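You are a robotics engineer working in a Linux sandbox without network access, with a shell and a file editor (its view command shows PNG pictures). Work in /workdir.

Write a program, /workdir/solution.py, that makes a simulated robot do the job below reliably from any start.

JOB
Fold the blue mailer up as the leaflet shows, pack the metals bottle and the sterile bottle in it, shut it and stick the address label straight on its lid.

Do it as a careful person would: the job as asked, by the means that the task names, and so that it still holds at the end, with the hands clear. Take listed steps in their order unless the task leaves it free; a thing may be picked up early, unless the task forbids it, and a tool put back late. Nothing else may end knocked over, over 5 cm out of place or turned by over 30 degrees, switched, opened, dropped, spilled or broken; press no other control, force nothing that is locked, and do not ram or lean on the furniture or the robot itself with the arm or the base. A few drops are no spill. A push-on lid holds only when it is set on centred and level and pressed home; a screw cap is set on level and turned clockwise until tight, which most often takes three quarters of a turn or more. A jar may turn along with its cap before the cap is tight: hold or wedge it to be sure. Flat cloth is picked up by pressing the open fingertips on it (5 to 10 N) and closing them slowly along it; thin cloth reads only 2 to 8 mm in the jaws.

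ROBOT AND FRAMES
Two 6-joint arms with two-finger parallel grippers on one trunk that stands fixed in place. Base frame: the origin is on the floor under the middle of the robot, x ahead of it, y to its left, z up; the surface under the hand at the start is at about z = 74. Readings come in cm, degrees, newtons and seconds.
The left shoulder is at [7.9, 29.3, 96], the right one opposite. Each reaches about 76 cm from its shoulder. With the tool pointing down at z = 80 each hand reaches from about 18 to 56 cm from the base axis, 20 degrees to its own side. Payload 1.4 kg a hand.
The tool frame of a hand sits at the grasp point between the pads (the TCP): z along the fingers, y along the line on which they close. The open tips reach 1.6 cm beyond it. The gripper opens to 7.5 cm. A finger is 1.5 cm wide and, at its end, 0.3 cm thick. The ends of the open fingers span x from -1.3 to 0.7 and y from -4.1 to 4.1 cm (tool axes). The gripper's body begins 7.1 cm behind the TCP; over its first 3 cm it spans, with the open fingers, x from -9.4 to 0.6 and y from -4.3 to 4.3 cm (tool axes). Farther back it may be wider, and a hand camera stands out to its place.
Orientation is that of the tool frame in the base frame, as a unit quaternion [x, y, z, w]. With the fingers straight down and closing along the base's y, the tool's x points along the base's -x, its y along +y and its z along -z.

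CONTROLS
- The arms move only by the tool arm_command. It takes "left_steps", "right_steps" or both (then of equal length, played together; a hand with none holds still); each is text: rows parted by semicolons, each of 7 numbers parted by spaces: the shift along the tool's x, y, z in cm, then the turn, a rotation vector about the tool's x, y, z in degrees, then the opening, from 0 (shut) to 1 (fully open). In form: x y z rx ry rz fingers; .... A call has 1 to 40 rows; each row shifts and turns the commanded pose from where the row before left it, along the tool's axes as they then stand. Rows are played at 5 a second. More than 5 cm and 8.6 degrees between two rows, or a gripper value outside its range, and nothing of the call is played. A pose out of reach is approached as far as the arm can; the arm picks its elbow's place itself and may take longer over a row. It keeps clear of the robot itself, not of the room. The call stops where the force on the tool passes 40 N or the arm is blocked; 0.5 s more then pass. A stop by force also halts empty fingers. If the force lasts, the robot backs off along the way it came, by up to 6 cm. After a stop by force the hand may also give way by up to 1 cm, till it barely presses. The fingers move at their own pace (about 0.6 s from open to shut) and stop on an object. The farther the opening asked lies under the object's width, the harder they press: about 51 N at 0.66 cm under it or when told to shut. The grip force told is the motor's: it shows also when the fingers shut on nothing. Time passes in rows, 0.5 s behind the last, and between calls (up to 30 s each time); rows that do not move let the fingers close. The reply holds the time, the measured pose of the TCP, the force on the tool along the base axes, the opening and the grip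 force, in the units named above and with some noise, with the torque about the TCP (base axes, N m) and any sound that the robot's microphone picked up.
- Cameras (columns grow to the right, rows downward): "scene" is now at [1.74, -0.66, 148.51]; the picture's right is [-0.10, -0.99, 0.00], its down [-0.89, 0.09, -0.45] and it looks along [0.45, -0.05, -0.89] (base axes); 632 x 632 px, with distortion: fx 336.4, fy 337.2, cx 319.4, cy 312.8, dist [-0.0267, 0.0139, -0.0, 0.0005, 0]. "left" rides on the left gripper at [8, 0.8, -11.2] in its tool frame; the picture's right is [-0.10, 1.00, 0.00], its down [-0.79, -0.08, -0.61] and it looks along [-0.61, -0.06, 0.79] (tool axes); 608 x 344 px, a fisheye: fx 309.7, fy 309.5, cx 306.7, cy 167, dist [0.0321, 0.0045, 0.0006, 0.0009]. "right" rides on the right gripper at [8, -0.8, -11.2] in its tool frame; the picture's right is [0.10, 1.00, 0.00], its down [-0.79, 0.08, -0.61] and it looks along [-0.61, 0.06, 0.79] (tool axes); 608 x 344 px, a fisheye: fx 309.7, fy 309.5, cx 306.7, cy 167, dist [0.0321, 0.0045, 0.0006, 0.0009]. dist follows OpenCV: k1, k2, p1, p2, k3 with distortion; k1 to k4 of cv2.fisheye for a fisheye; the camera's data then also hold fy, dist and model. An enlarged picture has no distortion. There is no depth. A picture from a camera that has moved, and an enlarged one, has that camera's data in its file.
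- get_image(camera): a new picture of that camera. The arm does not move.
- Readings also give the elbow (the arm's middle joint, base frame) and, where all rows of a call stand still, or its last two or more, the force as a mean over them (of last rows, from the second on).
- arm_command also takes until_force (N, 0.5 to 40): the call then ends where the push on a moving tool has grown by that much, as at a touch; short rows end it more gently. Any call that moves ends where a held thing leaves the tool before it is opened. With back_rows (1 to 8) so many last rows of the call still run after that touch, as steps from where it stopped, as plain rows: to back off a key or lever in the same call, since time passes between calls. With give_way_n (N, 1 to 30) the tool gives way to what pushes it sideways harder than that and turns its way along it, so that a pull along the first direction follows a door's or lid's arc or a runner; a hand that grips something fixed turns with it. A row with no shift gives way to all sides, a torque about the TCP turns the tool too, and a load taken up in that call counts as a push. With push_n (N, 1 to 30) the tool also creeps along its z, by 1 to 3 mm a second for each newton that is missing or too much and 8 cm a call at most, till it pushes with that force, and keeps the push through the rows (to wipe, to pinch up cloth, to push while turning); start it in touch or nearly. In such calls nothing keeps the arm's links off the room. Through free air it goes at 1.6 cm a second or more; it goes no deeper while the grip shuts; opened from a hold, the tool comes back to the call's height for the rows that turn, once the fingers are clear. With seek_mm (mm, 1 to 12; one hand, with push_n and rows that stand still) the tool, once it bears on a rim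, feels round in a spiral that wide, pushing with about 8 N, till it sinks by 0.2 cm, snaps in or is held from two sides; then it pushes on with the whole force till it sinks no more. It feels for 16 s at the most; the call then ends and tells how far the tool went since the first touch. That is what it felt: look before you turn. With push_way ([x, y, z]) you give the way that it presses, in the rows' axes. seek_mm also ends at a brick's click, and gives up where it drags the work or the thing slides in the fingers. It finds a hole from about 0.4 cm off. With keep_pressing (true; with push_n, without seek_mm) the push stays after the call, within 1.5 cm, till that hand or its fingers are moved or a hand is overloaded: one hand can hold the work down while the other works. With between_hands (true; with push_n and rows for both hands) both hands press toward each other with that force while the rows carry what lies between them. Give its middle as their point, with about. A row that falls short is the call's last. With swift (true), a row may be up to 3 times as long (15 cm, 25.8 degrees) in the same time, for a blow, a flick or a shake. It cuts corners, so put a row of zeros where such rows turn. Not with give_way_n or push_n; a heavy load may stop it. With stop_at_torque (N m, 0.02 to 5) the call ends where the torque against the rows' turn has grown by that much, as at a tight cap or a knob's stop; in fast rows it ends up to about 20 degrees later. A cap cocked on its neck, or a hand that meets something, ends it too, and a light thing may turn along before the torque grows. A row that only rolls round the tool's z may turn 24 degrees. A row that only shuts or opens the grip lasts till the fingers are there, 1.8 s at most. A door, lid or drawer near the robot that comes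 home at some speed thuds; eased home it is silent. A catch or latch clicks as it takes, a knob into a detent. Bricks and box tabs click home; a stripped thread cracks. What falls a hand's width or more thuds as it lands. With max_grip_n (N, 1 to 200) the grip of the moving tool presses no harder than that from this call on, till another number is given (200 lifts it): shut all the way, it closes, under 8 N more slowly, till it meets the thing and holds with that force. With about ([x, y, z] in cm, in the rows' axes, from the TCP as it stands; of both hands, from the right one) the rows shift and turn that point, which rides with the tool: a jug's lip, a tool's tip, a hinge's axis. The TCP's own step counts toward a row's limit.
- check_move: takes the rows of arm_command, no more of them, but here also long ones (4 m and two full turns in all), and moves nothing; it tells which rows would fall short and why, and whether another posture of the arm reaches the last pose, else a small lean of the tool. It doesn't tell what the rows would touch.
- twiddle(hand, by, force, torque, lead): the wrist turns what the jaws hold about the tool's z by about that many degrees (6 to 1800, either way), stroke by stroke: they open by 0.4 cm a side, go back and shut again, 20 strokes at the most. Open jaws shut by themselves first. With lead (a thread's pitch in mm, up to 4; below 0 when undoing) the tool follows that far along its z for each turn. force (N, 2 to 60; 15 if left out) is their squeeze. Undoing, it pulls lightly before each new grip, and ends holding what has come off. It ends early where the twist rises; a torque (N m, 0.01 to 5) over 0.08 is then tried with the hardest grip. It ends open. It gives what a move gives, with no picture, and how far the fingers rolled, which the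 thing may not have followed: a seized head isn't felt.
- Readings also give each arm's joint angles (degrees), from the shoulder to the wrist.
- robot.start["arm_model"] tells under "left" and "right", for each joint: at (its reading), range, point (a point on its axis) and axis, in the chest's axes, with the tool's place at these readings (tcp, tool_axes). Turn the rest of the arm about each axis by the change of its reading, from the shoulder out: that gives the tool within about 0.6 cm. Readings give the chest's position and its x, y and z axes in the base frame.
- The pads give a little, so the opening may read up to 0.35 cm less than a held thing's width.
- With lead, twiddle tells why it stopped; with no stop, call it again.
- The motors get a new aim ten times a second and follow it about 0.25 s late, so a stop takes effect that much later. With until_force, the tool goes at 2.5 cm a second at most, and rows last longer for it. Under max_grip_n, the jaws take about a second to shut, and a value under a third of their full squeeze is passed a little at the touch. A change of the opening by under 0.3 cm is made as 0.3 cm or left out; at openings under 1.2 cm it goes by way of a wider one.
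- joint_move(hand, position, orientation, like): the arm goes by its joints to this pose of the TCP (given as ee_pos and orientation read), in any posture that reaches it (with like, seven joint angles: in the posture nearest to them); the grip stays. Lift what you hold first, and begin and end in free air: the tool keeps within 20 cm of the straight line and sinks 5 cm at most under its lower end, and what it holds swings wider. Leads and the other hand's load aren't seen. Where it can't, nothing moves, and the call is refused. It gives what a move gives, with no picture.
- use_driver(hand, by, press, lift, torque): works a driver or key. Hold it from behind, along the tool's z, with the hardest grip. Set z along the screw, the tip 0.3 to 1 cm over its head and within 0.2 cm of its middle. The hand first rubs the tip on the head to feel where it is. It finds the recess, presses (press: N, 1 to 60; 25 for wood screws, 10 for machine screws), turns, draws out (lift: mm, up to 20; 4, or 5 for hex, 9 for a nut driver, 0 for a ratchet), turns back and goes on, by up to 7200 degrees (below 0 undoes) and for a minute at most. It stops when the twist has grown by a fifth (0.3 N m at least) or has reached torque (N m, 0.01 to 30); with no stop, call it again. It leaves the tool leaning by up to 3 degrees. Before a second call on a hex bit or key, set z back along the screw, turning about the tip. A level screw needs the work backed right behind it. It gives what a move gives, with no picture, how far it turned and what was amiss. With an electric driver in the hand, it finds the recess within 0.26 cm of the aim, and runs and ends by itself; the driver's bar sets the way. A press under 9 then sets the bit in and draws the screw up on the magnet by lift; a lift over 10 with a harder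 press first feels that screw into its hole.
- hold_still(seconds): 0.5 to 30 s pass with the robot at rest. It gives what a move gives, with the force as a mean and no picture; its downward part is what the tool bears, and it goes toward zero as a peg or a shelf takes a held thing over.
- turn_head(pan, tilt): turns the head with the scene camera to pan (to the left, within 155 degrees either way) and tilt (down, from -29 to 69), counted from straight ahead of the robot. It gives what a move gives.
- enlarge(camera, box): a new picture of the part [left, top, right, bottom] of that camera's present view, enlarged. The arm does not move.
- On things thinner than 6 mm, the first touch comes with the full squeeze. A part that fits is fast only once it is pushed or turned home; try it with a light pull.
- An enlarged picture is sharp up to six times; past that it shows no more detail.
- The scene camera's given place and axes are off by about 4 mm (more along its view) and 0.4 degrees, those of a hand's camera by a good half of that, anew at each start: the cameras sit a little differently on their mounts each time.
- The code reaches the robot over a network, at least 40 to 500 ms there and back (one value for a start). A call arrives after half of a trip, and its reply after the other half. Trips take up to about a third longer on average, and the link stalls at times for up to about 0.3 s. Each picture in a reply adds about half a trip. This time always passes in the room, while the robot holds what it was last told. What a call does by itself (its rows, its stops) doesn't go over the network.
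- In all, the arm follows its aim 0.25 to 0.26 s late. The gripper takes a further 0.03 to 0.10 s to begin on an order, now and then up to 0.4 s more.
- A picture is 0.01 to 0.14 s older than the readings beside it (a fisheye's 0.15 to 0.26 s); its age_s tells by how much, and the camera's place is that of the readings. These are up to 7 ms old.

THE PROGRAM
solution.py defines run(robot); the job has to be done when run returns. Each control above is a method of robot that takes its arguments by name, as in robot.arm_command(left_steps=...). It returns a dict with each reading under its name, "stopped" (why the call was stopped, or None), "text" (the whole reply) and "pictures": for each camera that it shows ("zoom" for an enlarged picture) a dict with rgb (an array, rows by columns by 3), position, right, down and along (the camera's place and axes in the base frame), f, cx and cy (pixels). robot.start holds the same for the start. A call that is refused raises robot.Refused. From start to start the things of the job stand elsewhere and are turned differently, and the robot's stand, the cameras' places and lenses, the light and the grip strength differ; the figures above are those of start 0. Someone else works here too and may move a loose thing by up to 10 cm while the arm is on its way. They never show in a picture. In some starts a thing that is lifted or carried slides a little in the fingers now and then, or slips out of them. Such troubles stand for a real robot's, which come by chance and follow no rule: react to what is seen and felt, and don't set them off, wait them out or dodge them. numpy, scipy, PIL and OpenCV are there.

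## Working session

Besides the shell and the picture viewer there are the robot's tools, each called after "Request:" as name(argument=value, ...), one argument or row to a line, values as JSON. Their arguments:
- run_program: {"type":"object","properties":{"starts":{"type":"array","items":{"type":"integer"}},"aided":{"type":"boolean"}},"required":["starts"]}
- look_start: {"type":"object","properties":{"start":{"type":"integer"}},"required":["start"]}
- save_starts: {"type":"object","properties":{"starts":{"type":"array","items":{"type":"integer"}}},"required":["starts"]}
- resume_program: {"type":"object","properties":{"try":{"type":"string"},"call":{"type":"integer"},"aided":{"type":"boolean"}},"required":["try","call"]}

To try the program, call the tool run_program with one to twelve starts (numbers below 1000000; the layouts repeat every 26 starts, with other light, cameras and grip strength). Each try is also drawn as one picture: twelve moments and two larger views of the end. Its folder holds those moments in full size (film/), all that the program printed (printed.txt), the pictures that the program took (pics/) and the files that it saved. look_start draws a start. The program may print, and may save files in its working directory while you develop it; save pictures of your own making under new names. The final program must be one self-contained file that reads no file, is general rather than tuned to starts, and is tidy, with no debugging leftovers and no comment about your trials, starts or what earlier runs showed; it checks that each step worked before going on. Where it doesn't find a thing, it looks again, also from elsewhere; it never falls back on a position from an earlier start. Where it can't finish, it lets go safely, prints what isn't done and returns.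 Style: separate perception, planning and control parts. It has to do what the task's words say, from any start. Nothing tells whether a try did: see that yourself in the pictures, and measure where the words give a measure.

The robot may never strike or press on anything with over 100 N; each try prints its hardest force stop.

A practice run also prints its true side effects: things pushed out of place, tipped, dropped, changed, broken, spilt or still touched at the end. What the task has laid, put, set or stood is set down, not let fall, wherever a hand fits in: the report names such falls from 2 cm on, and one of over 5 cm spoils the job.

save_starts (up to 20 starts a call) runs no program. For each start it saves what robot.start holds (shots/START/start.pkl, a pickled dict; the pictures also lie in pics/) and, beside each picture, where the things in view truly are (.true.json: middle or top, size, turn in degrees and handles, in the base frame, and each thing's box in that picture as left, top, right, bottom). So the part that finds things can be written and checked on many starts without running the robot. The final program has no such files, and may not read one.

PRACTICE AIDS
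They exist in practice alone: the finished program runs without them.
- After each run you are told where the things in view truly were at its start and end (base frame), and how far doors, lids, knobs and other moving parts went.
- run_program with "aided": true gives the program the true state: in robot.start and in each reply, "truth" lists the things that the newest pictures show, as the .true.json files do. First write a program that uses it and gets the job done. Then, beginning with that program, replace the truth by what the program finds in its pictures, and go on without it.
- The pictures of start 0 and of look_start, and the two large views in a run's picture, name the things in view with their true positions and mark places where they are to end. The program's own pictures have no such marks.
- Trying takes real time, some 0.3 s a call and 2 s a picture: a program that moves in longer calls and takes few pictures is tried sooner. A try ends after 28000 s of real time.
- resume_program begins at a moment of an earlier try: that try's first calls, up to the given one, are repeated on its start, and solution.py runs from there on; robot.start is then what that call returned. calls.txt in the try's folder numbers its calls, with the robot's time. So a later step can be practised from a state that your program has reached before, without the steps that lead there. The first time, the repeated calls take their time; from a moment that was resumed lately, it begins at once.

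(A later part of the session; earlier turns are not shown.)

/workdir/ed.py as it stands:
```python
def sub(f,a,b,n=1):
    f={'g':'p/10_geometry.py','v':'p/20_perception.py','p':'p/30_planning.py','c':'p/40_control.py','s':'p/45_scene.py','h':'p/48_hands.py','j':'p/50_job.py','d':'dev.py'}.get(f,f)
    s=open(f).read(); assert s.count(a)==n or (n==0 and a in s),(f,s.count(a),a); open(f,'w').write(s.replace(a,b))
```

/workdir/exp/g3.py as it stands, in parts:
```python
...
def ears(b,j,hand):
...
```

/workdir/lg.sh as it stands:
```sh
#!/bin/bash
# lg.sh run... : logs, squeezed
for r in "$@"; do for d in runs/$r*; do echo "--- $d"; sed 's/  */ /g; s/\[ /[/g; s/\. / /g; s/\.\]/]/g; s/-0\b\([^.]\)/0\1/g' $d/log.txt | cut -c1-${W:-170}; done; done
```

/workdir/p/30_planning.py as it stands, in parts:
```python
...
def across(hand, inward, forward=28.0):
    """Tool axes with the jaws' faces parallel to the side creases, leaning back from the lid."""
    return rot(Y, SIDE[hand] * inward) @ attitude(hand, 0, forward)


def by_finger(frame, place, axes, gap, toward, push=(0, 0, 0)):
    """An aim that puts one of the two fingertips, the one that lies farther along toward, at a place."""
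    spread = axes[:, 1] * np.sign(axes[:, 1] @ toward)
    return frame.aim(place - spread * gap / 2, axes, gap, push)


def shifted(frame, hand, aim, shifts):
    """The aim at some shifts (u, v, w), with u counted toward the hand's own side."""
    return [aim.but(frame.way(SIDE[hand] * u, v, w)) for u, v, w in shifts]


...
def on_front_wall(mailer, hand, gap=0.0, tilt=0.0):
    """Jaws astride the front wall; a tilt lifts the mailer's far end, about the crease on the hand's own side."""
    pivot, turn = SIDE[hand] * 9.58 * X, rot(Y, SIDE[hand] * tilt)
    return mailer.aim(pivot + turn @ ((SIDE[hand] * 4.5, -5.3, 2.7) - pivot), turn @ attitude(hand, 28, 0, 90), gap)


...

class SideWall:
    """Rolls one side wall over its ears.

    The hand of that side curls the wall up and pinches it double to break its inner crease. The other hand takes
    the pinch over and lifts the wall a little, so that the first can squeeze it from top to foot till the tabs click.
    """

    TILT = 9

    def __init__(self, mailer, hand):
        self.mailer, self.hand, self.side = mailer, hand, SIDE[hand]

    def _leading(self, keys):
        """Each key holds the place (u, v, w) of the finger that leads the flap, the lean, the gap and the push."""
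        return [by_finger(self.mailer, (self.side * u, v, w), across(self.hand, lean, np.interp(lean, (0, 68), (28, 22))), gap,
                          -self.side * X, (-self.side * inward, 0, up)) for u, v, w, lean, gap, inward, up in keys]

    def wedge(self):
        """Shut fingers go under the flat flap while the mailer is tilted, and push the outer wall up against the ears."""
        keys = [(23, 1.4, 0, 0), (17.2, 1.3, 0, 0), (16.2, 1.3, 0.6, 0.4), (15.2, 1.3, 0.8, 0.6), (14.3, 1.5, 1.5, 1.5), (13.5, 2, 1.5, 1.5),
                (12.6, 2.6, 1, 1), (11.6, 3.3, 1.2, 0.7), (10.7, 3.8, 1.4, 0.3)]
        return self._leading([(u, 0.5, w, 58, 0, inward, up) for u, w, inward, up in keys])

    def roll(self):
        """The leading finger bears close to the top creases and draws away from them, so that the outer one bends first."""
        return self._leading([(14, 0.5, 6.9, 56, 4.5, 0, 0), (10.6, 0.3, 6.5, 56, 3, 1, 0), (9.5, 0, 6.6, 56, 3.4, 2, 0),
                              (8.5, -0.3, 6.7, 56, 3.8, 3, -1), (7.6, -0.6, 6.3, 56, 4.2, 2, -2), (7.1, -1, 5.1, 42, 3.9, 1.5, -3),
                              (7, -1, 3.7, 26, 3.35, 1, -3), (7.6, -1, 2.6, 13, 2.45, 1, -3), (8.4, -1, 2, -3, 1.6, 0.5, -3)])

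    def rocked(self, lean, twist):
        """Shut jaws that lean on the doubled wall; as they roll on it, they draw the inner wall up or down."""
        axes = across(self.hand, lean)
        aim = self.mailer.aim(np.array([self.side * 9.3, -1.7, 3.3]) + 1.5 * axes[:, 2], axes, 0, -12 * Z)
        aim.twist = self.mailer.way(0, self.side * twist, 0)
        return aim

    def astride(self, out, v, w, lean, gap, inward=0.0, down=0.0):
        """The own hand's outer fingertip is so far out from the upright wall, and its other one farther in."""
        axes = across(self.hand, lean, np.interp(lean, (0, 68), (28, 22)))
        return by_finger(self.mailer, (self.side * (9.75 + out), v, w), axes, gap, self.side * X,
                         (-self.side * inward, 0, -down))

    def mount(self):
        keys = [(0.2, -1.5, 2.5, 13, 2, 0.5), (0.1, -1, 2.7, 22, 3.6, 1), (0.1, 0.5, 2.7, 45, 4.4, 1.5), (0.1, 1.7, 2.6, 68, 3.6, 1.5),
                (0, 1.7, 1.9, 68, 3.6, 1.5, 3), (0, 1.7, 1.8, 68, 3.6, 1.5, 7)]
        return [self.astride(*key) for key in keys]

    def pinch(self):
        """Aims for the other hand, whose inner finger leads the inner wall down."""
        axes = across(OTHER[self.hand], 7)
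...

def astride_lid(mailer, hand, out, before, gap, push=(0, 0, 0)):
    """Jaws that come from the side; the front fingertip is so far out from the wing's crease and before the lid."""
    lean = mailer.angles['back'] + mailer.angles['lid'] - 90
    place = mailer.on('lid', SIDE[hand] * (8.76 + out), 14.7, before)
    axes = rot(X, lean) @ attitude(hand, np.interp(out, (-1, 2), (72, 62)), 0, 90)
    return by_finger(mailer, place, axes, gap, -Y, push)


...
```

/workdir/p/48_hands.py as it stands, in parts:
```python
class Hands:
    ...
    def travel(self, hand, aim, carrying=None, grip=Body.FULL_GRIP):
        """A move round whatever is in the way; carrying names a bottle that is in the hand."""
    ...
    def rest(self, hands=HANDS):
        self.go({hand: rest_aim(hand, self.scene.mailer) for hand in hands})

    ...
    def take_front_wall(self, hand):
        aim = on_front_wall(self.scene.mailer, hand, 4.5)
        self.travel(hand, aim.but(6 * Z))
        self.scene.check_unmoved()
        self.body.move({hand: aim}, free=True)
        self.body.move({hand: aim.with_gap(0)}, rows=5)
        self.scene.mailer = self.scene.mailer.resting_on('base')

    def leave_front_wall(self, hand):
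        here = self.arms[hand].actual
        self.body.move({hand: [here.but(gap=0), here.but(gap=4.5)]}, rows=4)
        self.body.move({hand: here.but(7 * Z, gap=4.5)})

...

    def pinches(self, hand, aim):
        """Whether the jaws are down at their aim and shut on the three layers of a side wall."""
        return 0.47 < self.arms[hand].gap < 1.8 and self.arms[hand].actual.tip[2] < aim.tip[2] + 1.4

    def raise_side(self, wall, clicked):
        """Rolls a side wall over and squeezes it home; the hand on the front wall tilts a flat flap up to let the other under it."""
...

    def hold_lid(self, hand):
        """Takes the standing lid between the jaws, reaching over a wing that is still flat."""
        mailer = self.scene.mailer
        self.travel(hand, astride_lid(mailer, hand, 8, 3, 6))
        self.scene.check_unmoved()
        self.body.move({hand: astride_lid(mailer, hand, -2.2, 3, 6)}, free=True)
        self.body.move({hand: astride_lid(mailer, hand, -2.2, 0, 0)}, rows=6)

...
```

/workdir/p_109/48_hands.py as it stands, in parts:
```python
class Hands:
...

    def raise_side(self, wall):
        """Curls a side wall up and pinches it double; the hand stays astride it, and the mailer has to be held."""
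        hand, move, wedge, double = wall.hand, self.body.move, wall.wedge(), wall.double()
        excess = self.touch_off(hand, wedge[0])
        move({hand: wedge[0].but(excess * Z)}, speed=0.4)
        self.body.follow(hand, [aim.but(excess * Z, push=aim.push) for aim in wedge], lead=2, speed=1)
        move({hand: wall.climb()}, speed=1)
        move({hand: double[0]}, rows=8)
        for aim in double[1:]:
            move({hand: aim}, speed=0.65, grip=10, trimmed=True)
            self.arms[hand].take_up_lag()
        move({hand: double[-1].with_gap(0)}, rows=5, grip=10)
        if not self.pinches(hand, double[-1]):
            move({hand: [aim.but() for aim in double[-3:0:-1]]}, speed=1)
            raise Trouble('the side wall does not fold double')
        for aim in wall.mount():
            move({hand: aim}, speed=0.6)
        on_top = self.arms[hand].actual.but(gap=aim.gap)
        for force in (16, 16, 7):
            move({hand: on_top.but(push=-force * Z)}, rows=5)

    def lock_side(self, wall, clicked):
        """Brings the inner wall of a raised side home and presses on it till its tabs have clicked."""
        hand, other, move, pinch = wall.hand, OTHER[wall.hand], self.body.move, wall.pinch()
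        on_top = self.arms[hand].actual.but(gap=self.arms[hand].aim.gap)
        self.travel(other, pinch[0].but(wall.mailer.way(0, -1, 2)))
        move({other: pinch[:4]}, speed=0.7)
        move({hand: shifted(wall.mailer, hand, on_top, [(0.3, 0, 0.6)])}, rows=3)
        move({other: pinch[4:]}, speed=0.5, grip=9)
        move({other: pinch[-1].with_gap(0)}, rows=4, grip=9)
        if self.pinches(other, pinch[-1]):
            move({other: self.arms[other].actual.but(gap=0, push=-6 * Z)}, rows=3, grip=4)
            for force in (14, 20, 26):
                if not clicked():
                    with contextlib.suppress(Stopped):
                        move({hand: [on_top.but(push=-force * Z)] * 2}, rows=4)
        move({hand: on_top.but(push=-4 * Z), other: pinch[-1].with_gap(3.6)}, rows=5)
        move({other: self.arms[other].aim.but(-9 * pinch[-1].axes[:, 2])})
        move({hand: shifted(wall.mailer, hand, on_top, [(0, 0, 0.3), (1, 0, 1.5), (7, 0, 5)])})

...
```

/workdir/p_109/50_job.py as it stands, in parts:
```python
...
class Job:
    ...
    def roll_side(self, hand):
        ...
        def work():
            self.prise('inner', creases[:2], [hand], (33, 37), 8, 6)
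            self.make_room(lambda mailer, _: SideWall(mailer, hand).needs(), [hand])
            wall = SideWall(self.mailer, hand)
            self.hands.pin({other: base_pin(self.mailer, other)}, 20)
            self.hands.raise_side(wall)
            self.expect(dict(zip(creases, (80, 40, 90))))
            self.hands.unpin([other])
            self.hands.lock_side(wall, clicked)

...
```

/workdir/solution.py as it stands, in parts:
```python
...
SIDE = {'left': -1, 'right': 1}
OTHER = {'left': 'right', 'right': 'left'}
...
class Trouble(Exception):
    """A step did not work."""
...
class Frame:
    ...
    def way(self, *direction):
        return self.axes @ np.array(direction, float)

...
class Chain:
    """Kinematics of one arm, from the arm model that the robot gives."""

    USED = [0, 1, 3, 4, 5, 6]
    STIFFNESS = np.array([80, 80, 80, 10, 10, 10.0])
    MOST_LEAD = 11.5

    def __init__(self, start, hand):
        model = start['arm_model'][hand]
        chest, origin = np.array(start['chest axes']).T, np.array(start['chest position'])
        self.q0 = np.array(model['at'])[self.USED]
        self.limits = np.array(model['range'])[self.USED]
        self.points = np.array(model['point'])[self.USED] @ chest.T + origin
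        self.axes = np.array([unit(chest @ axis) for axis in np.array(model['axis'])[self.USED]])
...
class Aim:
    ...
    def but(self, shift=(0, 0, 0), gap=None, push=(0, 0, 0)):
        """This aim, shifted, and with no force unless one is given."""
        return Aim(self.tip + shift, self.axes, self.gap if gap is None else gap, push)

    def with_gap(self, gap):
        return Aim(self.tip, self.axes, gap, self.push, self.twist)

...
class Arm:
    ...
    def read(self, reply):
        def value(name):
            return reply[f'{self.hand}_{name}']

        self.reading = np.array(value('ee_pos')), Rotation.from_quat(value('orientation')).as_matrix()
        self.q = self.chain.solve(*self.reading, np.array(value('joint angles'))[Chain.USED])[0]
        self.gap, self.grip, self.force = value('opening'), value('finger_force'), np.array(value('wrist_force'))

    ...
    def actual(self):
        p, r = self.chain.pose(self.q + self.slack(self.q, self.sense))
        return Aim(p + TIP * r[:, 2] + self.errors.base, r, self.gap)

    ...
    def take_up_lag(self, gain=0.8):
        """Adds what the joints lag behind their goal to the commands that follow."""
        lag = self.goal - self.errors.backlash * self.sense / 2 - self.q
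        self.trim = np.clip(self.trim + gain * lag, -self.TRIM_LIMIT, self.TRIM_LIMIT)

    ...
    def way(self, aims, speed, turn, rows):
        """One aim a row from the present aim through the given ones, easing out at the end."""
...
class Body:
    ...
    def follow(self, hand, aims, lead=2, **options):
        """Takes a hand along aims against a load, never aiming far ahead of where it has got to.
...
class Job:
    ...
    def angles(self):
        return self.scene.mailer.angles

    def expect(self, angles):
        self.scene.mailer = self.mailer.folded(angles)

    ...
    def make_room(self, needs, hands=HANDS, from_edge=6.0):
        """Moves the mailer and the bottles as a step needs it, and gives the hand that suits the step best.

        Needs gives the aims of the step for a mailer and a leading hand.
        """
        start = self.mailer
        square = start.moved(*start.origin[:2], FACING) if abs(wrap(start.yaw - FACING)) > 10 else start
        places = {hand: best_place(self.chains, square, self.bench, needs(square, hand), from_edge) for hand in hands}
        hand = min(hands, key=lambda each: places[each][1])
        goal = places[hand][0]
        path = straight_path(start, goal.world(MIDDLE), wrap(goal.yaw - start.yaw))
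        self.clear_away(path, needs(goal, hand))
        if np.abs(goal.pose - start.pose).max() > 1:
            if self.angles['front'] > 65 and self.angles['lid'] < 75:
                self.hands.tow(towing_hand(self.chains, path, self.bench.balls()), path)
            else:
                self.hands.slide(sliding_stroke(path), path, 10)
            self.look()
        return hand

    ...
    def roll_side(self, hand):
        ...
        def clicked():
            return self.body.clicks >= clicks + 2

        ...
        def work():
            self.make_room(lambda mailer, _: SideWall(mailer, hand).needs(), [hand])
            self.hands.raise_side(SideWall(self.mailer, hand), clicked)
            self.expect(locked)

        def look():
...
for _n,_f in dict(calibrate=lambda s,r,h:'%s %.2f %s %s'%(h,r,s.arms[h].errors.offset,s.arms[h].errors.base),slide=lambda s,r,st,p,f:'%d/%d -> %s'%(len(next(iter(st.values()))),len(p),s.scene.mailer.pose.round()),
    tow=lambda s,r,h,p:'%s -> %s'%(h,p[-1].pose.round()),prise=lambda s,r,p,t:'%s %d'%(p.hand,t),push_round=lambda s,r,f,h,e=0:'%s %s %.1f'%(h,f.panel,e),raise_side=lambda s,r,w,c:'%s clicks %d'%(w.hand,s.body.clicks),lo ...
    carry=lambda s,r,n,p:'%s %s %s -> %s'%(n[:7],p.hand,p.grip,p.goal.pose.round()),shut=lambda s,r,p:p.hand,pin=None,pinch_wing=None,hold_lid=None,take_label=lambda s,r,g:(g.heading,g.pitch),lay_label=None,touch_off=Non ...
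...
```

```bash
cd /workdir; W=190 ./lg.sh 115 | tail -n 32
```

```text
 672 L[-4.6 -5.1 3.6]0.2/56 <28 F[-4 -3 17] R[8.9 -0.9 3.4]3.9/0 <41 F[1 1 0] | [0 0.3] 1 RI=40 RO=84 RT=80
 aim [8.5 -1 3.8] push [-1.5 0 -3 ] q [37 30 134 -32 83 56] lag [0.2 -0.3 0.1 -0.6 -0.3 0.6] trim [-0.2 0.2 0.5 1.6 0 -0.7] off 1.5 4 6
 674 L[-4.6 -5.1 3.6]0.2/56 <28 F[-4 -2 18] R[8.6 -1.3 2.6]3.4/1 <26 F[2 -1 2] | [0 0.3] 1 RI=45 RO=88 RT=94
 aim [8.5 -1 3 ] push [-1 0 -3] q [43 30 123 -10 95 53] lag [-0.1 -0.4 -0.1 -0.2 0.6 0.3] trim [-0.1 0 0.6 1.2 -0.2 -0.3] off 2.7 6 7
 676 L[-4.6 -5 3.6]0.2/56 <28 F[-4 -3 17] R[8.7 -1.5 2.1]2.5/0 <14 F[2 -2 2] | [0.1 0.3] 1 RI=56 RO=89 RT=101
 aim [8.8 -1 2.3] push [-1 0 -3] q [47 34 113 7 104 52] lag [-0.2 -0.1 -0.3 0 1.3 0.1] trim [-0.1 -0.2 0.6 1.1 0.2 -0.2] off 2.1 5 6
 678 L[-4.6 -5 3.6]0.2/56 <28 F[-5 -2 18] R[8.5 -1.4 1.9]1.6/6 <-2 F[3 -1 3] | [0.1 0.3] 1 RI=67 RO=90 RT=96
 aim [9.2 -1 2 ] push [-0.5 0 -3 ] q [51 42 96 28 114 54] lag [-0.3 -0.1 0.2 0.3 1.5 -1.1] trim [-0.2 -0.3 0.4 1.2 0.9 -0.2] off 2.1 5 7
 680 L[-4.6 -5 3.6]0.2/56 <28 F[-4 -2 17] R[9 -1.4 1.9]0.6/46 <-3 F[5 -2 3] | [0.1 0.4] 1 RI=107 RO=90 RT=74
 aim [9.2 -1 2 ] push [-0.5 0 -3 ] q [51 42 96 29 115 54] lag [-0.3 -0.2 0.3 -0.7 0.5 -1.1] trim [-0.3 -0.3 0.5 1.4 1.9 -0.8] off 2.0 4 4
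 682 L[-4.6 -5 3.6]0.2/56 <28 F[-3 -2 18] R[8.6 -1.2 2.3]0.6/44 <1 F[-3 -1 12] | [0.1 0.4] 1 RI=108 RO=90 RT=72
 aim [9.3 -1 2 ] push [0 0 -12] q [50 40 100 24 113 52] lag [-0.3 0.1 0.8 -0.2 0.9 0.3] trim [0 0 0 0 0 0] off 5.3 9 5
 684 L[-4.5 -4.8 4 ]4.5/0 <29 F[-1 -1 -2] R[8.6 -1.2 2.3]0.6/44 <1 F[-3 0 11] | [0.1 0.4] 1 RI=109 RO=90 RT=72
 aim [-4.6 -5 3.6] push [0 0 0] q [19 24 120 30 62 -75] lag [0.2 0.6 0.2 -0.2 0.3 -0.8] trim [0 0 0 0 0 0] off 1.2 2 8
 686 L[-5.2 -5.1 10.3]4.5/0 <26 F[-1 1 -4] R[8.6 -1.2 2.3]0.6/44 <2 F[-3 0 11] | [0.1 0.4] 1 RI=109 RO=90 RT=72
 aim [-4.6 -5 10.6] push [0 0 0] q [19 16 114 46 64 -77] lag [-0.1 -0.1 -0.4 -0.1 -1.8 0.3] trim [0 0 0 0 0 0] off 2.0 3 7
 688 R[8.6 -1.1 2.3]0.6/44 <2 F[-3 0 12] | [0.1 0.4] 1 RI=109 RO=90 RT=72
 aim [-25 -9.8 17 ] push [0 0 0] q [-19 8 108 63 69 -50] lag [-0.3 0.4 -0.4 0.7 -0.5 -0.8] trim [0 0 0 0 0 0] off 0.5 1 16
 690 R[8.6 -1.2 2.3]0.7/50 <-4 F[4 -2 14] | [0.1 0.4] 1 RI=104 RO=90 RT=77
 aim [9.4 -1 2 ] push [0 0 -12] q [52 43 93 32 116 54] lag [-0.1 0.6 0.1 0.7 1.8 -0.6] trim [0 0 0 0 0 0] off 8.0 17 5
 SOUND 692 heard: click, click
 692 R[8.6 -1.2 2.3]1.0/56 <-9 F[5 -1 14] | [0.1 0.4] 1 RI=93 RO=90 RT=88
 aim [9.6 -1 2 ] push [0 0 -12] q [53 48 86 41 119 55] lag [-0.1 0.7 0.1 0.9 2 -0.7] trim [0 0 0 0 0 0] off 8.4 19 5
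 694 R[9.2 -1.3 1.8]0.6/44 <0 F[-4 1 0] | [0.2 0.5] 1 RI=97 RO=90 RT=84
 aim [9.3 -1 2 ] push [0 0 0] q [50 40 100 23 114 52] lag [-0.1 -0.2 0.2 -0.1 0.6 0.5] trim [0 0 0 0 0 0] off 1.2 2 7
 696 R[9.2 -1.5 1.6]3.6/0 <0 F[4 -2 0] | [0.2 0.5] 1 RI=97 RO=90 RT=84
 aim [9.2 -1.3 1.8] push [0 0 0] q [51 40 100 23 113 52] lag [-0.1 -0.1 -0.2 -0.1 0.4 0.3] trim [0 0 0 0 0 0] off 0.7 2 4
 698 R[9.3 -4.9 8.8]3.6/0 <0 F[0 1 -2] | [0.2 0.5] 1 RI=97 RO=90 RT=84
 aim [9.2 -5 8.9] push [0 0 0] q [55 29 99 37 115 57] lag [0 -0.2 0.1 -0.2 -0.2 -0.4] trim [0 0 0 0 0 0] off 1.9 2 7
 raise_side#639-698 right clicks 2
 look#701 (39.5 10.7 -96)d[-0.5 0.6]0 ov0.97 LFE=0(90) LBE=0(90) RO=90 RT=84(0) RI=97(0)
 done #701 t0 cpu2
```

```bash
cd /workdir; cp -r p p_115; cat > e2.py <<'EOF'
exec(open('ed.py').read())
s=open('p/30_planning.py').read()
a=s.index("class SideWall:"); b=s.index("def astride_lid(")
s=s[:a]+'''class SideWall:
    """Rolls one side wall over its ears and locks it, with the hand of that side.

    The other hand holds the mailer by its front wall, and tilts it to let the fingers under the flat flap.
    """

    TILT = 9

    def __init__(self, mailer, hand):
        self.mailer, self.hand, self.side = mailer, hand, SIDE[hand]

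    def _leading(self, keys):
        """Each key holds the place (u, v, w) of the finger that leads the flap, the lean, the gap and the push."""
        return [by_finger(self.mailer, (self.side * u, v, w), across(self.hand, lean, np.interp(lean, (0, 68), (28, 22))), gap,
                          -self.side * X, (-self.side * inward, 0, up)) for u, v, w, lean, gap, inward, up in keys]

    def wedge(self):
        """Shut fingers go under the flap and push the outer wall up against the ears."""
        keys = [(23, 1.4, 0, 0), (17.2, 1.3, 0, 0), (16.2, 1.3, 0.6, 0.4), (15.2, 1.3, 0.8, 0.6), (14.3, 1.5, 1.5, 1.5),
                (13.5, 2, 1.5, 1.5), (12.6, 2.6, 1, 1), (11.6, 3.3, 1.2, 0.7), (10.7, 3.8, 1.4, 0.3)]
        return self._leading([(u, 0.5, w, 58, 0, inward, up) for u, w, inward, up in keys])

    def roll(self):
        """The leading finger bears close to the two top creases and draws away from them, so that both get bent."""
        return self._leading([(14, 0.5, 6.9, 56, 4.5, 0, 0), (10.6, 0.3, 6.5, 56, 3, 1, 0), (9.5, 0, 6.6, 56, 3.4, 2, 0),
                              (8.5, -0.3, 6.7, 56, 3.8, 3, -1), (7.6, -0.6, 6.3, 56, 4.2, 2, -2), (7, -1, 5.2, 42, 3.9, 2, -3),
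                              (7, -1, 3.7, 26, 3.35, 1, -3), (7.6, -1, 2.6, 13, 2.45, 1, -3), (8.4, -1, 2, -3, 1.6, 0.5, -3)])

    def rocked(self, lean, twist=0.0):
        """Shut jaws on the doubled wall. Leaned out they draw the inner wall up; leaned in they draw its tabs down."""
        axes = across(self.hand, lean)
        aim = self.mailer.aim(np.array([self.side * 9.3, -1.7, 3.3]) + 1.5 * axes[:, 2], axes, 0, -12 * Z)
        aim.twist = self.mailer.way(0, self.side * twist, 0)
        return aim

    def needs(self):
        other = OTHER[self.hand]
        return {self.hand: self.wedge()[::3] + self.roll()[::2] + [self.rocked(-18)],
                other: [on_front_wall(self.mailer, other, 0, tilt) for tilt in (0, self.TILT)]}


'''+s[b:]
open('p/30_planning.py','w').write(s)
s=open('p/48_hands.py').read()
a=s.index("    def pinches("); b=s.index("    def hold_lid(")
s=s[:a]+'''    def raise_side(self, wall):
        """Rolls a side wall over its ears, and keeps it between the jaws."""
        hand, other, move, mailer = wall.hand, OTHER[wall.hand], self.body.move, wall.mailer
        arm, wedge, roll, holding = self.arms[hand], wall.wedge(), wall.roll(), on_front_wall(mailer, other).but(push=-10 * Z)
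        self.take_front_wall(other)
        if mailer.angles[hand + ' outer'] < 30:
            self.travel(hand, wedge[0].but(5 * Z))
            move({hand: wedge[0]}, free=True)
            move({other: on_front_wall(mailer, other, 0, wall.TILT).but(0.3 * Z)}, turn=2)
            move({hand: wedge[1]}, speed=1.2)
            move({other: holding}, turn=2)
            self.body.follow(hand, wedge[2:], lead=2, speed=1)
        else:
            self.travel(hand, shifted(mailer, hand, roll[0], [(3, 0, 2)])[0])
            move({hand: roll[0], other: holding})
        for aim in roll[1:]:
            move({hand: aim}, speed=0.65, grip=25, trimmed=aim is not roll[1])
            arm.take_up_lag(0.6)
        move({hand: roll[-1].with_gap(0)}, rows=5, trimmed=True)
        if arm.gap > 2 or arm.actual.tip[2] > roll[-1].tip[2] + 1.4:
            raise Trouble('the side wall does not fold double')
        if arm.gap > 1:
            move({hand: wall.rocked(10, 30)}, rows=6)
        move({hand: wall.rocked(0)}, rows=5)
        self.leave_front_wall(other)
        self.rest([other])

    def lock_side(self, wall, clicked):
        """Leans the jaws in, farther and farther, till the tabs of the wall between them have clicked."""
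        hand, move = wall.hand, self.body.move
        for lean in (-12, -17, -22, -27):
            if not clicked():
                move({hand: wall.rocked(lean, -150)}, rows=6)
        move({hand: wall.rocked(-7).but()}, rows=5)
        loose = self.arms[hand].actual.but(gap=3.6)
        move({hand: loose}, rows=4)
        move({hand: loose.but(-8 * loose.axes[:, 2])})

'''+s[b:]
open('p/48_hands.py','w').write(s)
sub('j','''            self.hands.raise_side(SideWall(self.mailer, hand), clicked)
            self.expect(locked)
''','''            wall = SideWall(self.mailer, hand)
            self.hands.raise_side(wall)
            self.hands.lock_side(wall, clicked)
            self.expect(locked)
''')
sub('d',"raise_side=lambda s,r,w,c:'%s clicks %d'%(w.hand,s.body.clicks),","raise_side=None,")
sub('j','> 10 else start','> 6 else start')
sub('g','MOST_LEAD = 11.5','MOST_LEAD = 11.0')
EOF
python3 e2.py; ./r.sh 0 9 "" "" "DETAIL=('raise_side','lock_side'); j.on=('outer','top','inner')"; python3 -c "
import ast;ast.parse(open('/workdir/solution.py').read())"; sed -n 1,60p t25.py | head -40; ls shots | head -50 | tr '\n' ' '
```

```text
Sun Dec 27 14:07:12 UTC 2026
exec(open('t18.py').read().split('def lax')[0])
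import sys
BOX={'back':89,'front':88,'tuck':60,'left wing':95,'right wing':95}|both(['outer','front ear','back ear'],90)|both(['top'],92)|both(['inner'],87)
class FB:
    arms={h:type('A',(),dict(chain=CH[h])) for h in HANDS}
for s in map(int,sys.argv[1:]):
    T=things(s); S=pickle.load(open(f'shots/{s}/start.pkl','rb')); v=View(S['pictures']['scene']); t0=time.time()
    j=Job(FB()); B=j.bench; B.edge=table_edge(v); B.leaflet=find_leaflet(v)[0]; fr=lambda k:Frame(*T[k]['centre'][:2],T[k]['yaw'])
    B.feeder=fr('address label'); B.bottles={k:fr(k) for k in BOTTLES}; j.scene.mailer=mtrue(s); out=[]
    def slide(st,path,f): n=min(map(len,st.values())); j.scene.mailer=path[n-1]; out.append('slide%d/%d%s'%(n,len(path),j.mailer.pose.round().astype(int)))
    def carry(n,p): B.bottles[n]=p.goal; out.append('%s%s>%s'%(n[:3],p.grip,p.goal.pose.round().astype(int)))
    j.hands.slide=slide; j.hands.carry=carry; j.hands.withdraw=lambda:out.append('TROUBLE'); j.look=lambda *a:None; j.find=lambda *a:None; j.scene.look=lambda *a:None
    try:
        j.lay_out(); out.append('| sight%s'%[len(list(sighting_aims(CH[h],h,j.mailer,B.balls()))) for h in HANDS])
        j.expect(BOX); j.pack()
    except Trouble as e: out.append(str(e))
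    print(s,'e%.0f'%B.edge,*out,'%.0fs'%(time.time()-t0))
0 1 10 11 12 13 14 15 16 17 18 19 2 20 21 22 23 24 25 3 4 5 6 7 8 9 
```

```bash
cd /workdir && wc -l p/*.py dev.py && cat p/50_job.py
```

```text
   393 p/10_geometry.py
   478 p/20_perception.py
   745 p/30_planning.py
   245 p/40_control.py
    62 p/45_scene.py
   299 p/48_hands.py
   375 p/50_job.py
   139 dev.py
  2736 total


# ======================================================================================================
# The job
# ======================================================================================================

BOTTLES = tuple(CAP_CHANNEL)
HEAD_TILT = 62
TUCK_REST = 60


def both(parts, value):
    return {f'{hand} {part}': value for hand in HANDS for part in parts}


class Job:
    """The steps in their order. Each is checked with the cameras, and tried again if it didn't work."""

    def __init__(self, body):
        self.body, self.scene = body, Scene(body)
        self.hands, self.bench = Hands(body, self.scene), self.scene.bench
        self.chains = {hand: arm.chain for hand, arm in body.arms.items()}

    @property
    def mailer(self):
        return self.scene.mailer

    @property
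    def angles(self):
        return self.scene.mailer.angles

    def expect(self, angles):
        self.scene.mailer = self.mailer.folded(angles)

    def steps(self):
        return {'finding the things': self.survey,
                'laying the blank square': self.lay_out,
                'checking the arms against the blank': self.calibrate,
                'raising the front and back walls': self.raise_walls,
                'turning the ears in': self.fold_ears,
                'rolling the side walls': self.roll_sides,
                'folding the wings and the tuck flap': self.fold_lid_flaps,
                'packing the bottles': self.pack,
                'shutting the lid': self.shut,
                'sticking the label on': self.stick_label}

    def run(self):
        left = self.steps()
        try:
            for name, step in self.steps().items():
                step()
                del left[name]
        except Trouble as trouble:
            print(f'Stopped because {trouble}. Not done: {", ".join(left)}.')
            self.hands.withdraw()
        with contextlib.suppress(Trouble):
            self.hands.park()

    # ---- What the steps share ----

    def insist(self, fault, work, look, done, passable=None, tries=4):
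        """Works and looks till the work is done; after the last try a passable result will do."""
        for _ in range(tries):
            if done():
                return
            try:
                work()
            except Trouble:
                self.hands.withdraw()
            look()
        if not (passable or done)():
            raise Trouble(fault)

    def look(self, ranges=None, guesses=({},)):
        self.hands.rest()
        if self.scene.look(ranges, guesses) < 0.85:
            self.hands.park()
            self.scene.mailer = self.scene.finder(self.body.overview()).search(self.mailer, 25, 60)
            if self.scene.look(ranges, guesses) < 0.7:
                raise Trouble('the mailer does not look as it should')

    def find(self, *names):
        """Looks for things; for those that aren't seen at once, again with the head turned and the arms elsewhere."""
        for out, pan in ((8, 0), (0, 14), (10, -14)):
            self.hands.park(out)
            view = self.body.turn_head(pan, HEAD_TILT)
            names = [name for name in names if not self.scene.find(view, name)]
            if not names:
                break
        if pan:
            self.body.turn_head(0, HEAD_TILT)
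        if names:
            raise Trouble(f'the {names[0]} is not to be seen')

    def hand_for(self, thing):
        return 'left' if thing.origin[1] > self.mailer.origin[1] else 'right'

    def set_aside(self, name, card):
        bottle, others = self.bench.bottles[name], self.bench.balls(name)
        balls = np.vstack([others, card_balls(self.mailer, 0.6)])
        hand = self.hand_for(bottle)
        plan = plan_carry(self.chains[hand], hand, bottle, spots_aside(hand, bottle, self.bench, others, card), ASIDE_LEANS, balls)
        if not plan:
            raise Trouble(f'the {name} is out of reach')
        self.hands.carry(name, plan)

    def clear_away(self, path, needs):
        """Sets aside the bottles that are in the way of the mailer on a path, or of the hands' aims."""
        card = np.vstack([pose.cloud()[::3] for pose in path])
        for name in [name for name, bottle in self.bench.bottles.items() if not is_inside(self.mailer, bottle)]:
            self.insist(f'the {name} is in the way', lambda: self.set_aside(name, card), lambda: self.find(name),
                        lambda: not in_the_way(self.chains, self.bench.bottles[name], card, needs), lambda: True, tries=2)

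    def make_room(self, needs, hands=HANDS, from_edge=6.0):
        """Moves the mailer and the bottles as a step needs it, and gives the hand that suits the step best.

        Needs gives the aims of the step for a mailer and a leading hand.
        """
        start = self.mailer
        square = start.moved(*start.origin[:2], FACING) if abs(wrap(start.yaw - FACING)) > 6 else start
        places = {hand: best_place(self.chains, square, self.bench, needs(square, hand), from_edge) for hand in hands}
        hand = min(hands, key=lambda each: places[each][1])
        goal = places[hand][0]
        path = straight_path(start, goal.world(MIDDLE), wrap(goal.yaw - start.yaw))
        self.clear_away(path, needs(goal, hand))
        if np.abs(goal.pose - start.pose).max() > 1:
            if self.angles['front'] > 65 and self.angles['lid'] < 75:
                self.hands.tow(towing_hand(self.chains, path, self.bench.balls()), path)
            else:
                self.hands.slide(sliding_stroke(path), path, 10)
            self.look()
        return hand

    # ---- Getting ready ----

    def survey(self):
        self.hands.park()
        self.scene.survey_bench(self.body.turn_head(0, HEAD_TILT))
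        self.find('mailer', 'label', *BOTTLES)

    def lay_out(self):
        """Turns the blank's front wall to the robot, which takes a fingertip of each hand."""
        goal = best_place(self.chains, Mailer(40, 4, FACING), self.bench, {}, FRONT_ON_TABLE)[0]

        def work():
            slip = np.clip(0.4 * wrap(FACING - self.mailer.yaw), -12, 12)
            path = turning_path(self.mailer, goal.moved(*goal.origin[:2], FACING + slip), self.bench)
            stroke = turning_stroke(self.chains, path, self.bench)
            self.clear_away(path, stroke)
            self.hands.slide(stroke, path, 9)

        def within(turn, shift):
            return lambda: abs(wrap(self.mailer.yaw - FACING)) < turn and np.linalg.norm(self.mailer.origin - goal.origin) < shift

        self.insist('the blank does not turn', work, self.look, within(7, 5), within(20, 12), tries=10)

    def calibrate(self):
        """Finds the head camera's error, and each arm's from its camera's pictures of the flat blank."""
        self.hands.park()
        self.scene.look()
        self.scene.calibrate_head()
        for hand in HANDS:
            misfits = []
            self.insist(f'the {hand} camera does not find the blank', lambda: misfits.append(self.hands.calibrate(hand)),
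                        lambda: (self.hands.park(), self.scene.look()), lambda: min(misfits, default=9) < 1.0,
                        lambda: bool(misfits), tries=3)

    # ---- Folding ----

    def prise(self, flap, creases, hands, tops, enough, least, from_edge=6.0):
        """Lifts a flat flap till its creases keep so much of a bend that a finger gets under it."""
        tops = itertools.chain(tops, itertools.repeat(tops[-1]))

        def work():
            top = next(tops)
            hand = self.make_room(lambda mailer, each: Prising(mailer, each, flap).needs(top), hands, from_edge)
            self.hands.prise(Prising(self.mailer, hand, flap), top)

        def lifted(angle):
            return lambda: sum(self.angles[name] for name in creases) >= angle

        self.insist(f'the {creases[0]} flap does not come up', work, lambda: self.look(dict.fromkeys(creases, (0, 36))),
                    lifted(enough), lifted(least), tries=6)

    def fold_wall(self, fold, enough, least, ear_angle=None):
        """Pushes the front or the back wall round; past upright its ears meet the side flaps and bend outward."""
        name, ears = fold.panel, [f'{fold.panel} ear']

        def work():
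            hand = self.make_room(fold.needs)
            other, excess = OTHER[hand], 0.0
            if name == 'front' and self.angles[name] < 30:
                excess = self.hands.touch_off(hand, self.mailer.aim((SIDE[hand] * 5.5, -2, 0), attitude(hand, *fold.keys[0][3:]), 0), CARD)
                self.hands.rest([hand])
            self.hands.pin({other: fold.pin(self.mailer, other)}, fold.force, OPEN_APPROACH)
            self.hands.push_round(fold, hand, excess)
            self.expect({name: max(rest_after(fold.keys[-1][0]), self.angles[name])} | (both(ears, ear_angle) if ear_angle else {}))
            self.hands.rest([hand])
            self.hands.unpin([other], OPEN_APPROACH)

        ranges = {name: (0, 110)} | both(ears, (-60, 30)) | ({'lid': (-18, 30)} | both(['wing'], (-18, 42)) if name == 'back' else {})
        self.insist(f'the {name} wall does not stay up', work, lambda: self.look(ranges),
                    lambda: self.angles[name] >= enough, lambda: self.angles[name] >= least)

    def raise_walls(self):
        self.prise('front', ['front'], HANDS, (25, 37), 13, 9, FRONT_ON_TABLE)
        if self.angles['back'] + self.angles['base'] < 14:
            hand = self.make_room(lambda mailer, each: {each: Prising(mailer, each, 'back ear').needs(34)[each]
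                                                        + Prising(mailer, each, 'back').needs(49)[each]})
            self.prise('back ear', [f'{hand} back ear'], [hand], (36, 42), 9, 6)
            self.prise('back', ['back', 'base'], [hand], (49,), 14, 10)
        self.fold_wall(BACK_UP, 38, 30)
        self.fold_wall(FRONT_OVER, 83, 76, -36)
        self.fold_wall(BACK_OVER, 83, 76, -25)

    def fold_ears(self):
        for hand in HANDS:
            self.fold_ears_of(hand)

    def fold_ears_of(self, hand):
        other, ears = OTHER[hand], {fold.name(hand): fold for fold in (BACK_EAR, FRONT_EAR)}

        def below(angle):
            return [name for name in ears if self.angles[name] < angle]

        def needs(mailer, _):
            return {hand: [aim for name in below(72) for aim in ears[name].needs(mailer, hand)[hand]], other: [base_pin(mailer, other)]}

        def work():
            self.make_room(needs, [hand])
            self.hands.pin({other: base_pin(self.mailer, other)}, 24)
            for name in below(72):
                self.hands.push_round(ears[name], hand)
                self.expect({name: 82})
            self.hands.unpin([other])

        ranges = dict.fromkeys(ears, (-30, 102)) | dict.fromkeys(('front', 'back'), (70, 100))
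        self.insist(f'the {hand} ears do not stay in', work, lambda: self.look(ranges), lambda: not below(72), lambda: not below(55))

    def roll_sides(self):
        for hand in HANDS:
            self.roll_side(hand)

    def roll_side(self, hand):
        """A side wall is locked when both its tabs have clicked and it stays upright."""
        creases = [f'{hand} {part}' for part in ('inner', 'top', 'outer')]
        locked, sprung, flat = (dict(zip(creases, angles)) for angles in ((90, 90, 90), (70, 30, 50), (0, 0, 0)))
        locked |= dict.fromkeys(('front', 'back', f'{hand} front ear', f'{hand} back ear'), 90)
        clicks = self.body.clicks

        def clicked():
            return self.body.clicks >= clicks + 2

        def upright():
            return self.angles[creases[2]] > 80

        def work():
            self.make_room(lambda mailer, _: SideWall(mailer, hand).needs(), [hand])
            wall = SideWall(self.mailer, hand)
            self.hands.raise_side(wall)
            self.hands.lock_side(wall, clicked)
            self.expect(locked)

        def look():
            self.look({creases[2]: (0, 96)}, [locked, sprung, flat])
            if upright():
                self.expect(locked)

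        self.insist(f'the {hand} wall does not lock', work, look, lambda: clicked() and upright(), upright)
        self.expect(locked)
        self.scene.locked |= set(locked)

    def fold_lid_flaps(self):
        wings = {hand: f'{hand} wing' for hand in HANDS}

        def work():
            hand = self.make_room(lid_flap_needs)
            other, hands = OTHER[hand], self.hands
            flat = self.angles[wings[other]] < 30
            if flat:
                hands.hold_lid(other)
            else:
                hands.pin({hand: base_pin(self.mailer, hand, 2, 0)}, 20)
                hands.pinch_wing(other)
                hands.unpin([hand])
            if self.angles['tuck'] < 50:
                hands.push_round(TUCK, hand)
                self.expect({'tuck': TUCK_REST})
            hands.pinch_wing(hand)
            if flat:
                hands.let_go_of_lid(other)
                hands.pinch_wing(other)
            for each in (other, hand):
                hands.let_go_of_wing(each)
            self.expect(both(['wing'], 103))

        def folded(wing):
            return lambda: min(self.angles[name] for name in wings.values()) >= wing and self.angles['tuck'] >= 50

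        self.insist("the lid's flaps do not stay in", work, self.look_at_lid, folded(85), folded(75), tries=3)

    def look_at_lid(self):
        """The picture tells only whether the tuck flap is folded, and not how far."""
        self.look({'lid': (-18, 78)} | both(['wing'], (-30, 110)), [{'tuck': TUCK_REST}, {'tuck': 5}])
        if self.angles['tuck'] > 30:
            self.expect({'tuck': TUCK_REST})

    # ---- Packing, shutting and labelling ----

    def pack(self):
        self.find(*BOTTLES)
        hands = {self.hand_for(bottle) for bottle in self.bench.bottles.values()}

        def needs(mailer, hand):
            return {each: aims + packing_needs(mailer, each) * (each in hands) for each, aims in Shutting(mailer, hand).needs().items()}

        self.make_room(needs)
        for name in sorted(BOTTLES, key=lambda name: np.linalg.norm(self.bench.bottles[name].origin - self.mailer.origin)):
            self.insist(f'the {name} is not in the mailer', lambda: self.pack_bottle(name), lambda: (self.find(*BOTTLES), self.scene.look({'lid': (-18, 30)})),
                        lambda: is_inside(self.mailer, self.bench.bottles[name]), tries=5)
        self.bench.bottles.clear()

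    def pack_bottle(self, name):
        bottle, others = self.bench.bottles[name], self.bench.loose(name)
        hand = self.hand_for(bottle)
        slot = max((-SIDE[hand] * SLOT, SIDE[hand] * SLOT), key=lambda u: min(6, distance([self.mailer.world((u, 0, 1.5))], others)))
        plan = plan_carry(self.chains[hand], hand, bottle, spots_inside(self.mailer, hand, slot), PACKING_LEANS,
                          np.vstack([self.bench.balls(name), card_balls(self.mailer, 0.6)]))
        if plan:
            self.hands.carry(name, plan)
        else:
            self.set_aside(name, self.mailer.cloud())

    def shut(self):
        shut = {'lid': 90, 'tuck': 90} | both(['wing'], 92)

        def work():
            hand = self.make_room(lambda mailer, each: Shutting(mailer, each).needs())
            self.hands.shut(Shutting(self.mailer, hand))
            self.expect(shut)

        def look():
            self.look({}, [shut])
            if not self.scene.is_shut():
                self.expect({'lid': 45})
                self.look_at_lid()

        self.insist('the lid does not stay shut', work, look, lambda: self.angles['lid'] >= 85)

    def stick_label(self):
        self.find('label')
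        hand, taken = self.hand_for(self.bench.feeder), []
        laying = LabelGrip(hand, label_grip(self.chains[hand], hand, self.bench.feeder).heading, 22)

        def take():
            self.make_room(lambda mailer, _: laying_needs(mailer, laying), [hand])
            self.hands.take_label(label_grip(self.chains[hand], hand, self.bench.feeder))
            self.hands.travel(hand, laying.laying(label_place(self.mailer))[0])
            if not self.scene.label_near(self.bench.feeder, FEEDER_TOP):
                taken.append(hand)

        self.insist('the label does not come off its feeder', take, lambda: taken or (self.find('label'), self.look()), lambda: taken)
        if self.scene.has_moved():
            self.look()
        self.hands.lay_label(laying)
        self.hands.rest([hand])
        self.hands.rub_label(OTHER[hand])
        self.look()
        label = self.scene.label_near(label_place(self.mailer), LID_TOP)
        if not label or abs(wrap(label.yaw - self.mailer.yaw)) > 8:
            raise Trouble('the label is not seen straight on the lid')


def run(robot):
    Job(Body(robot)).run()
```

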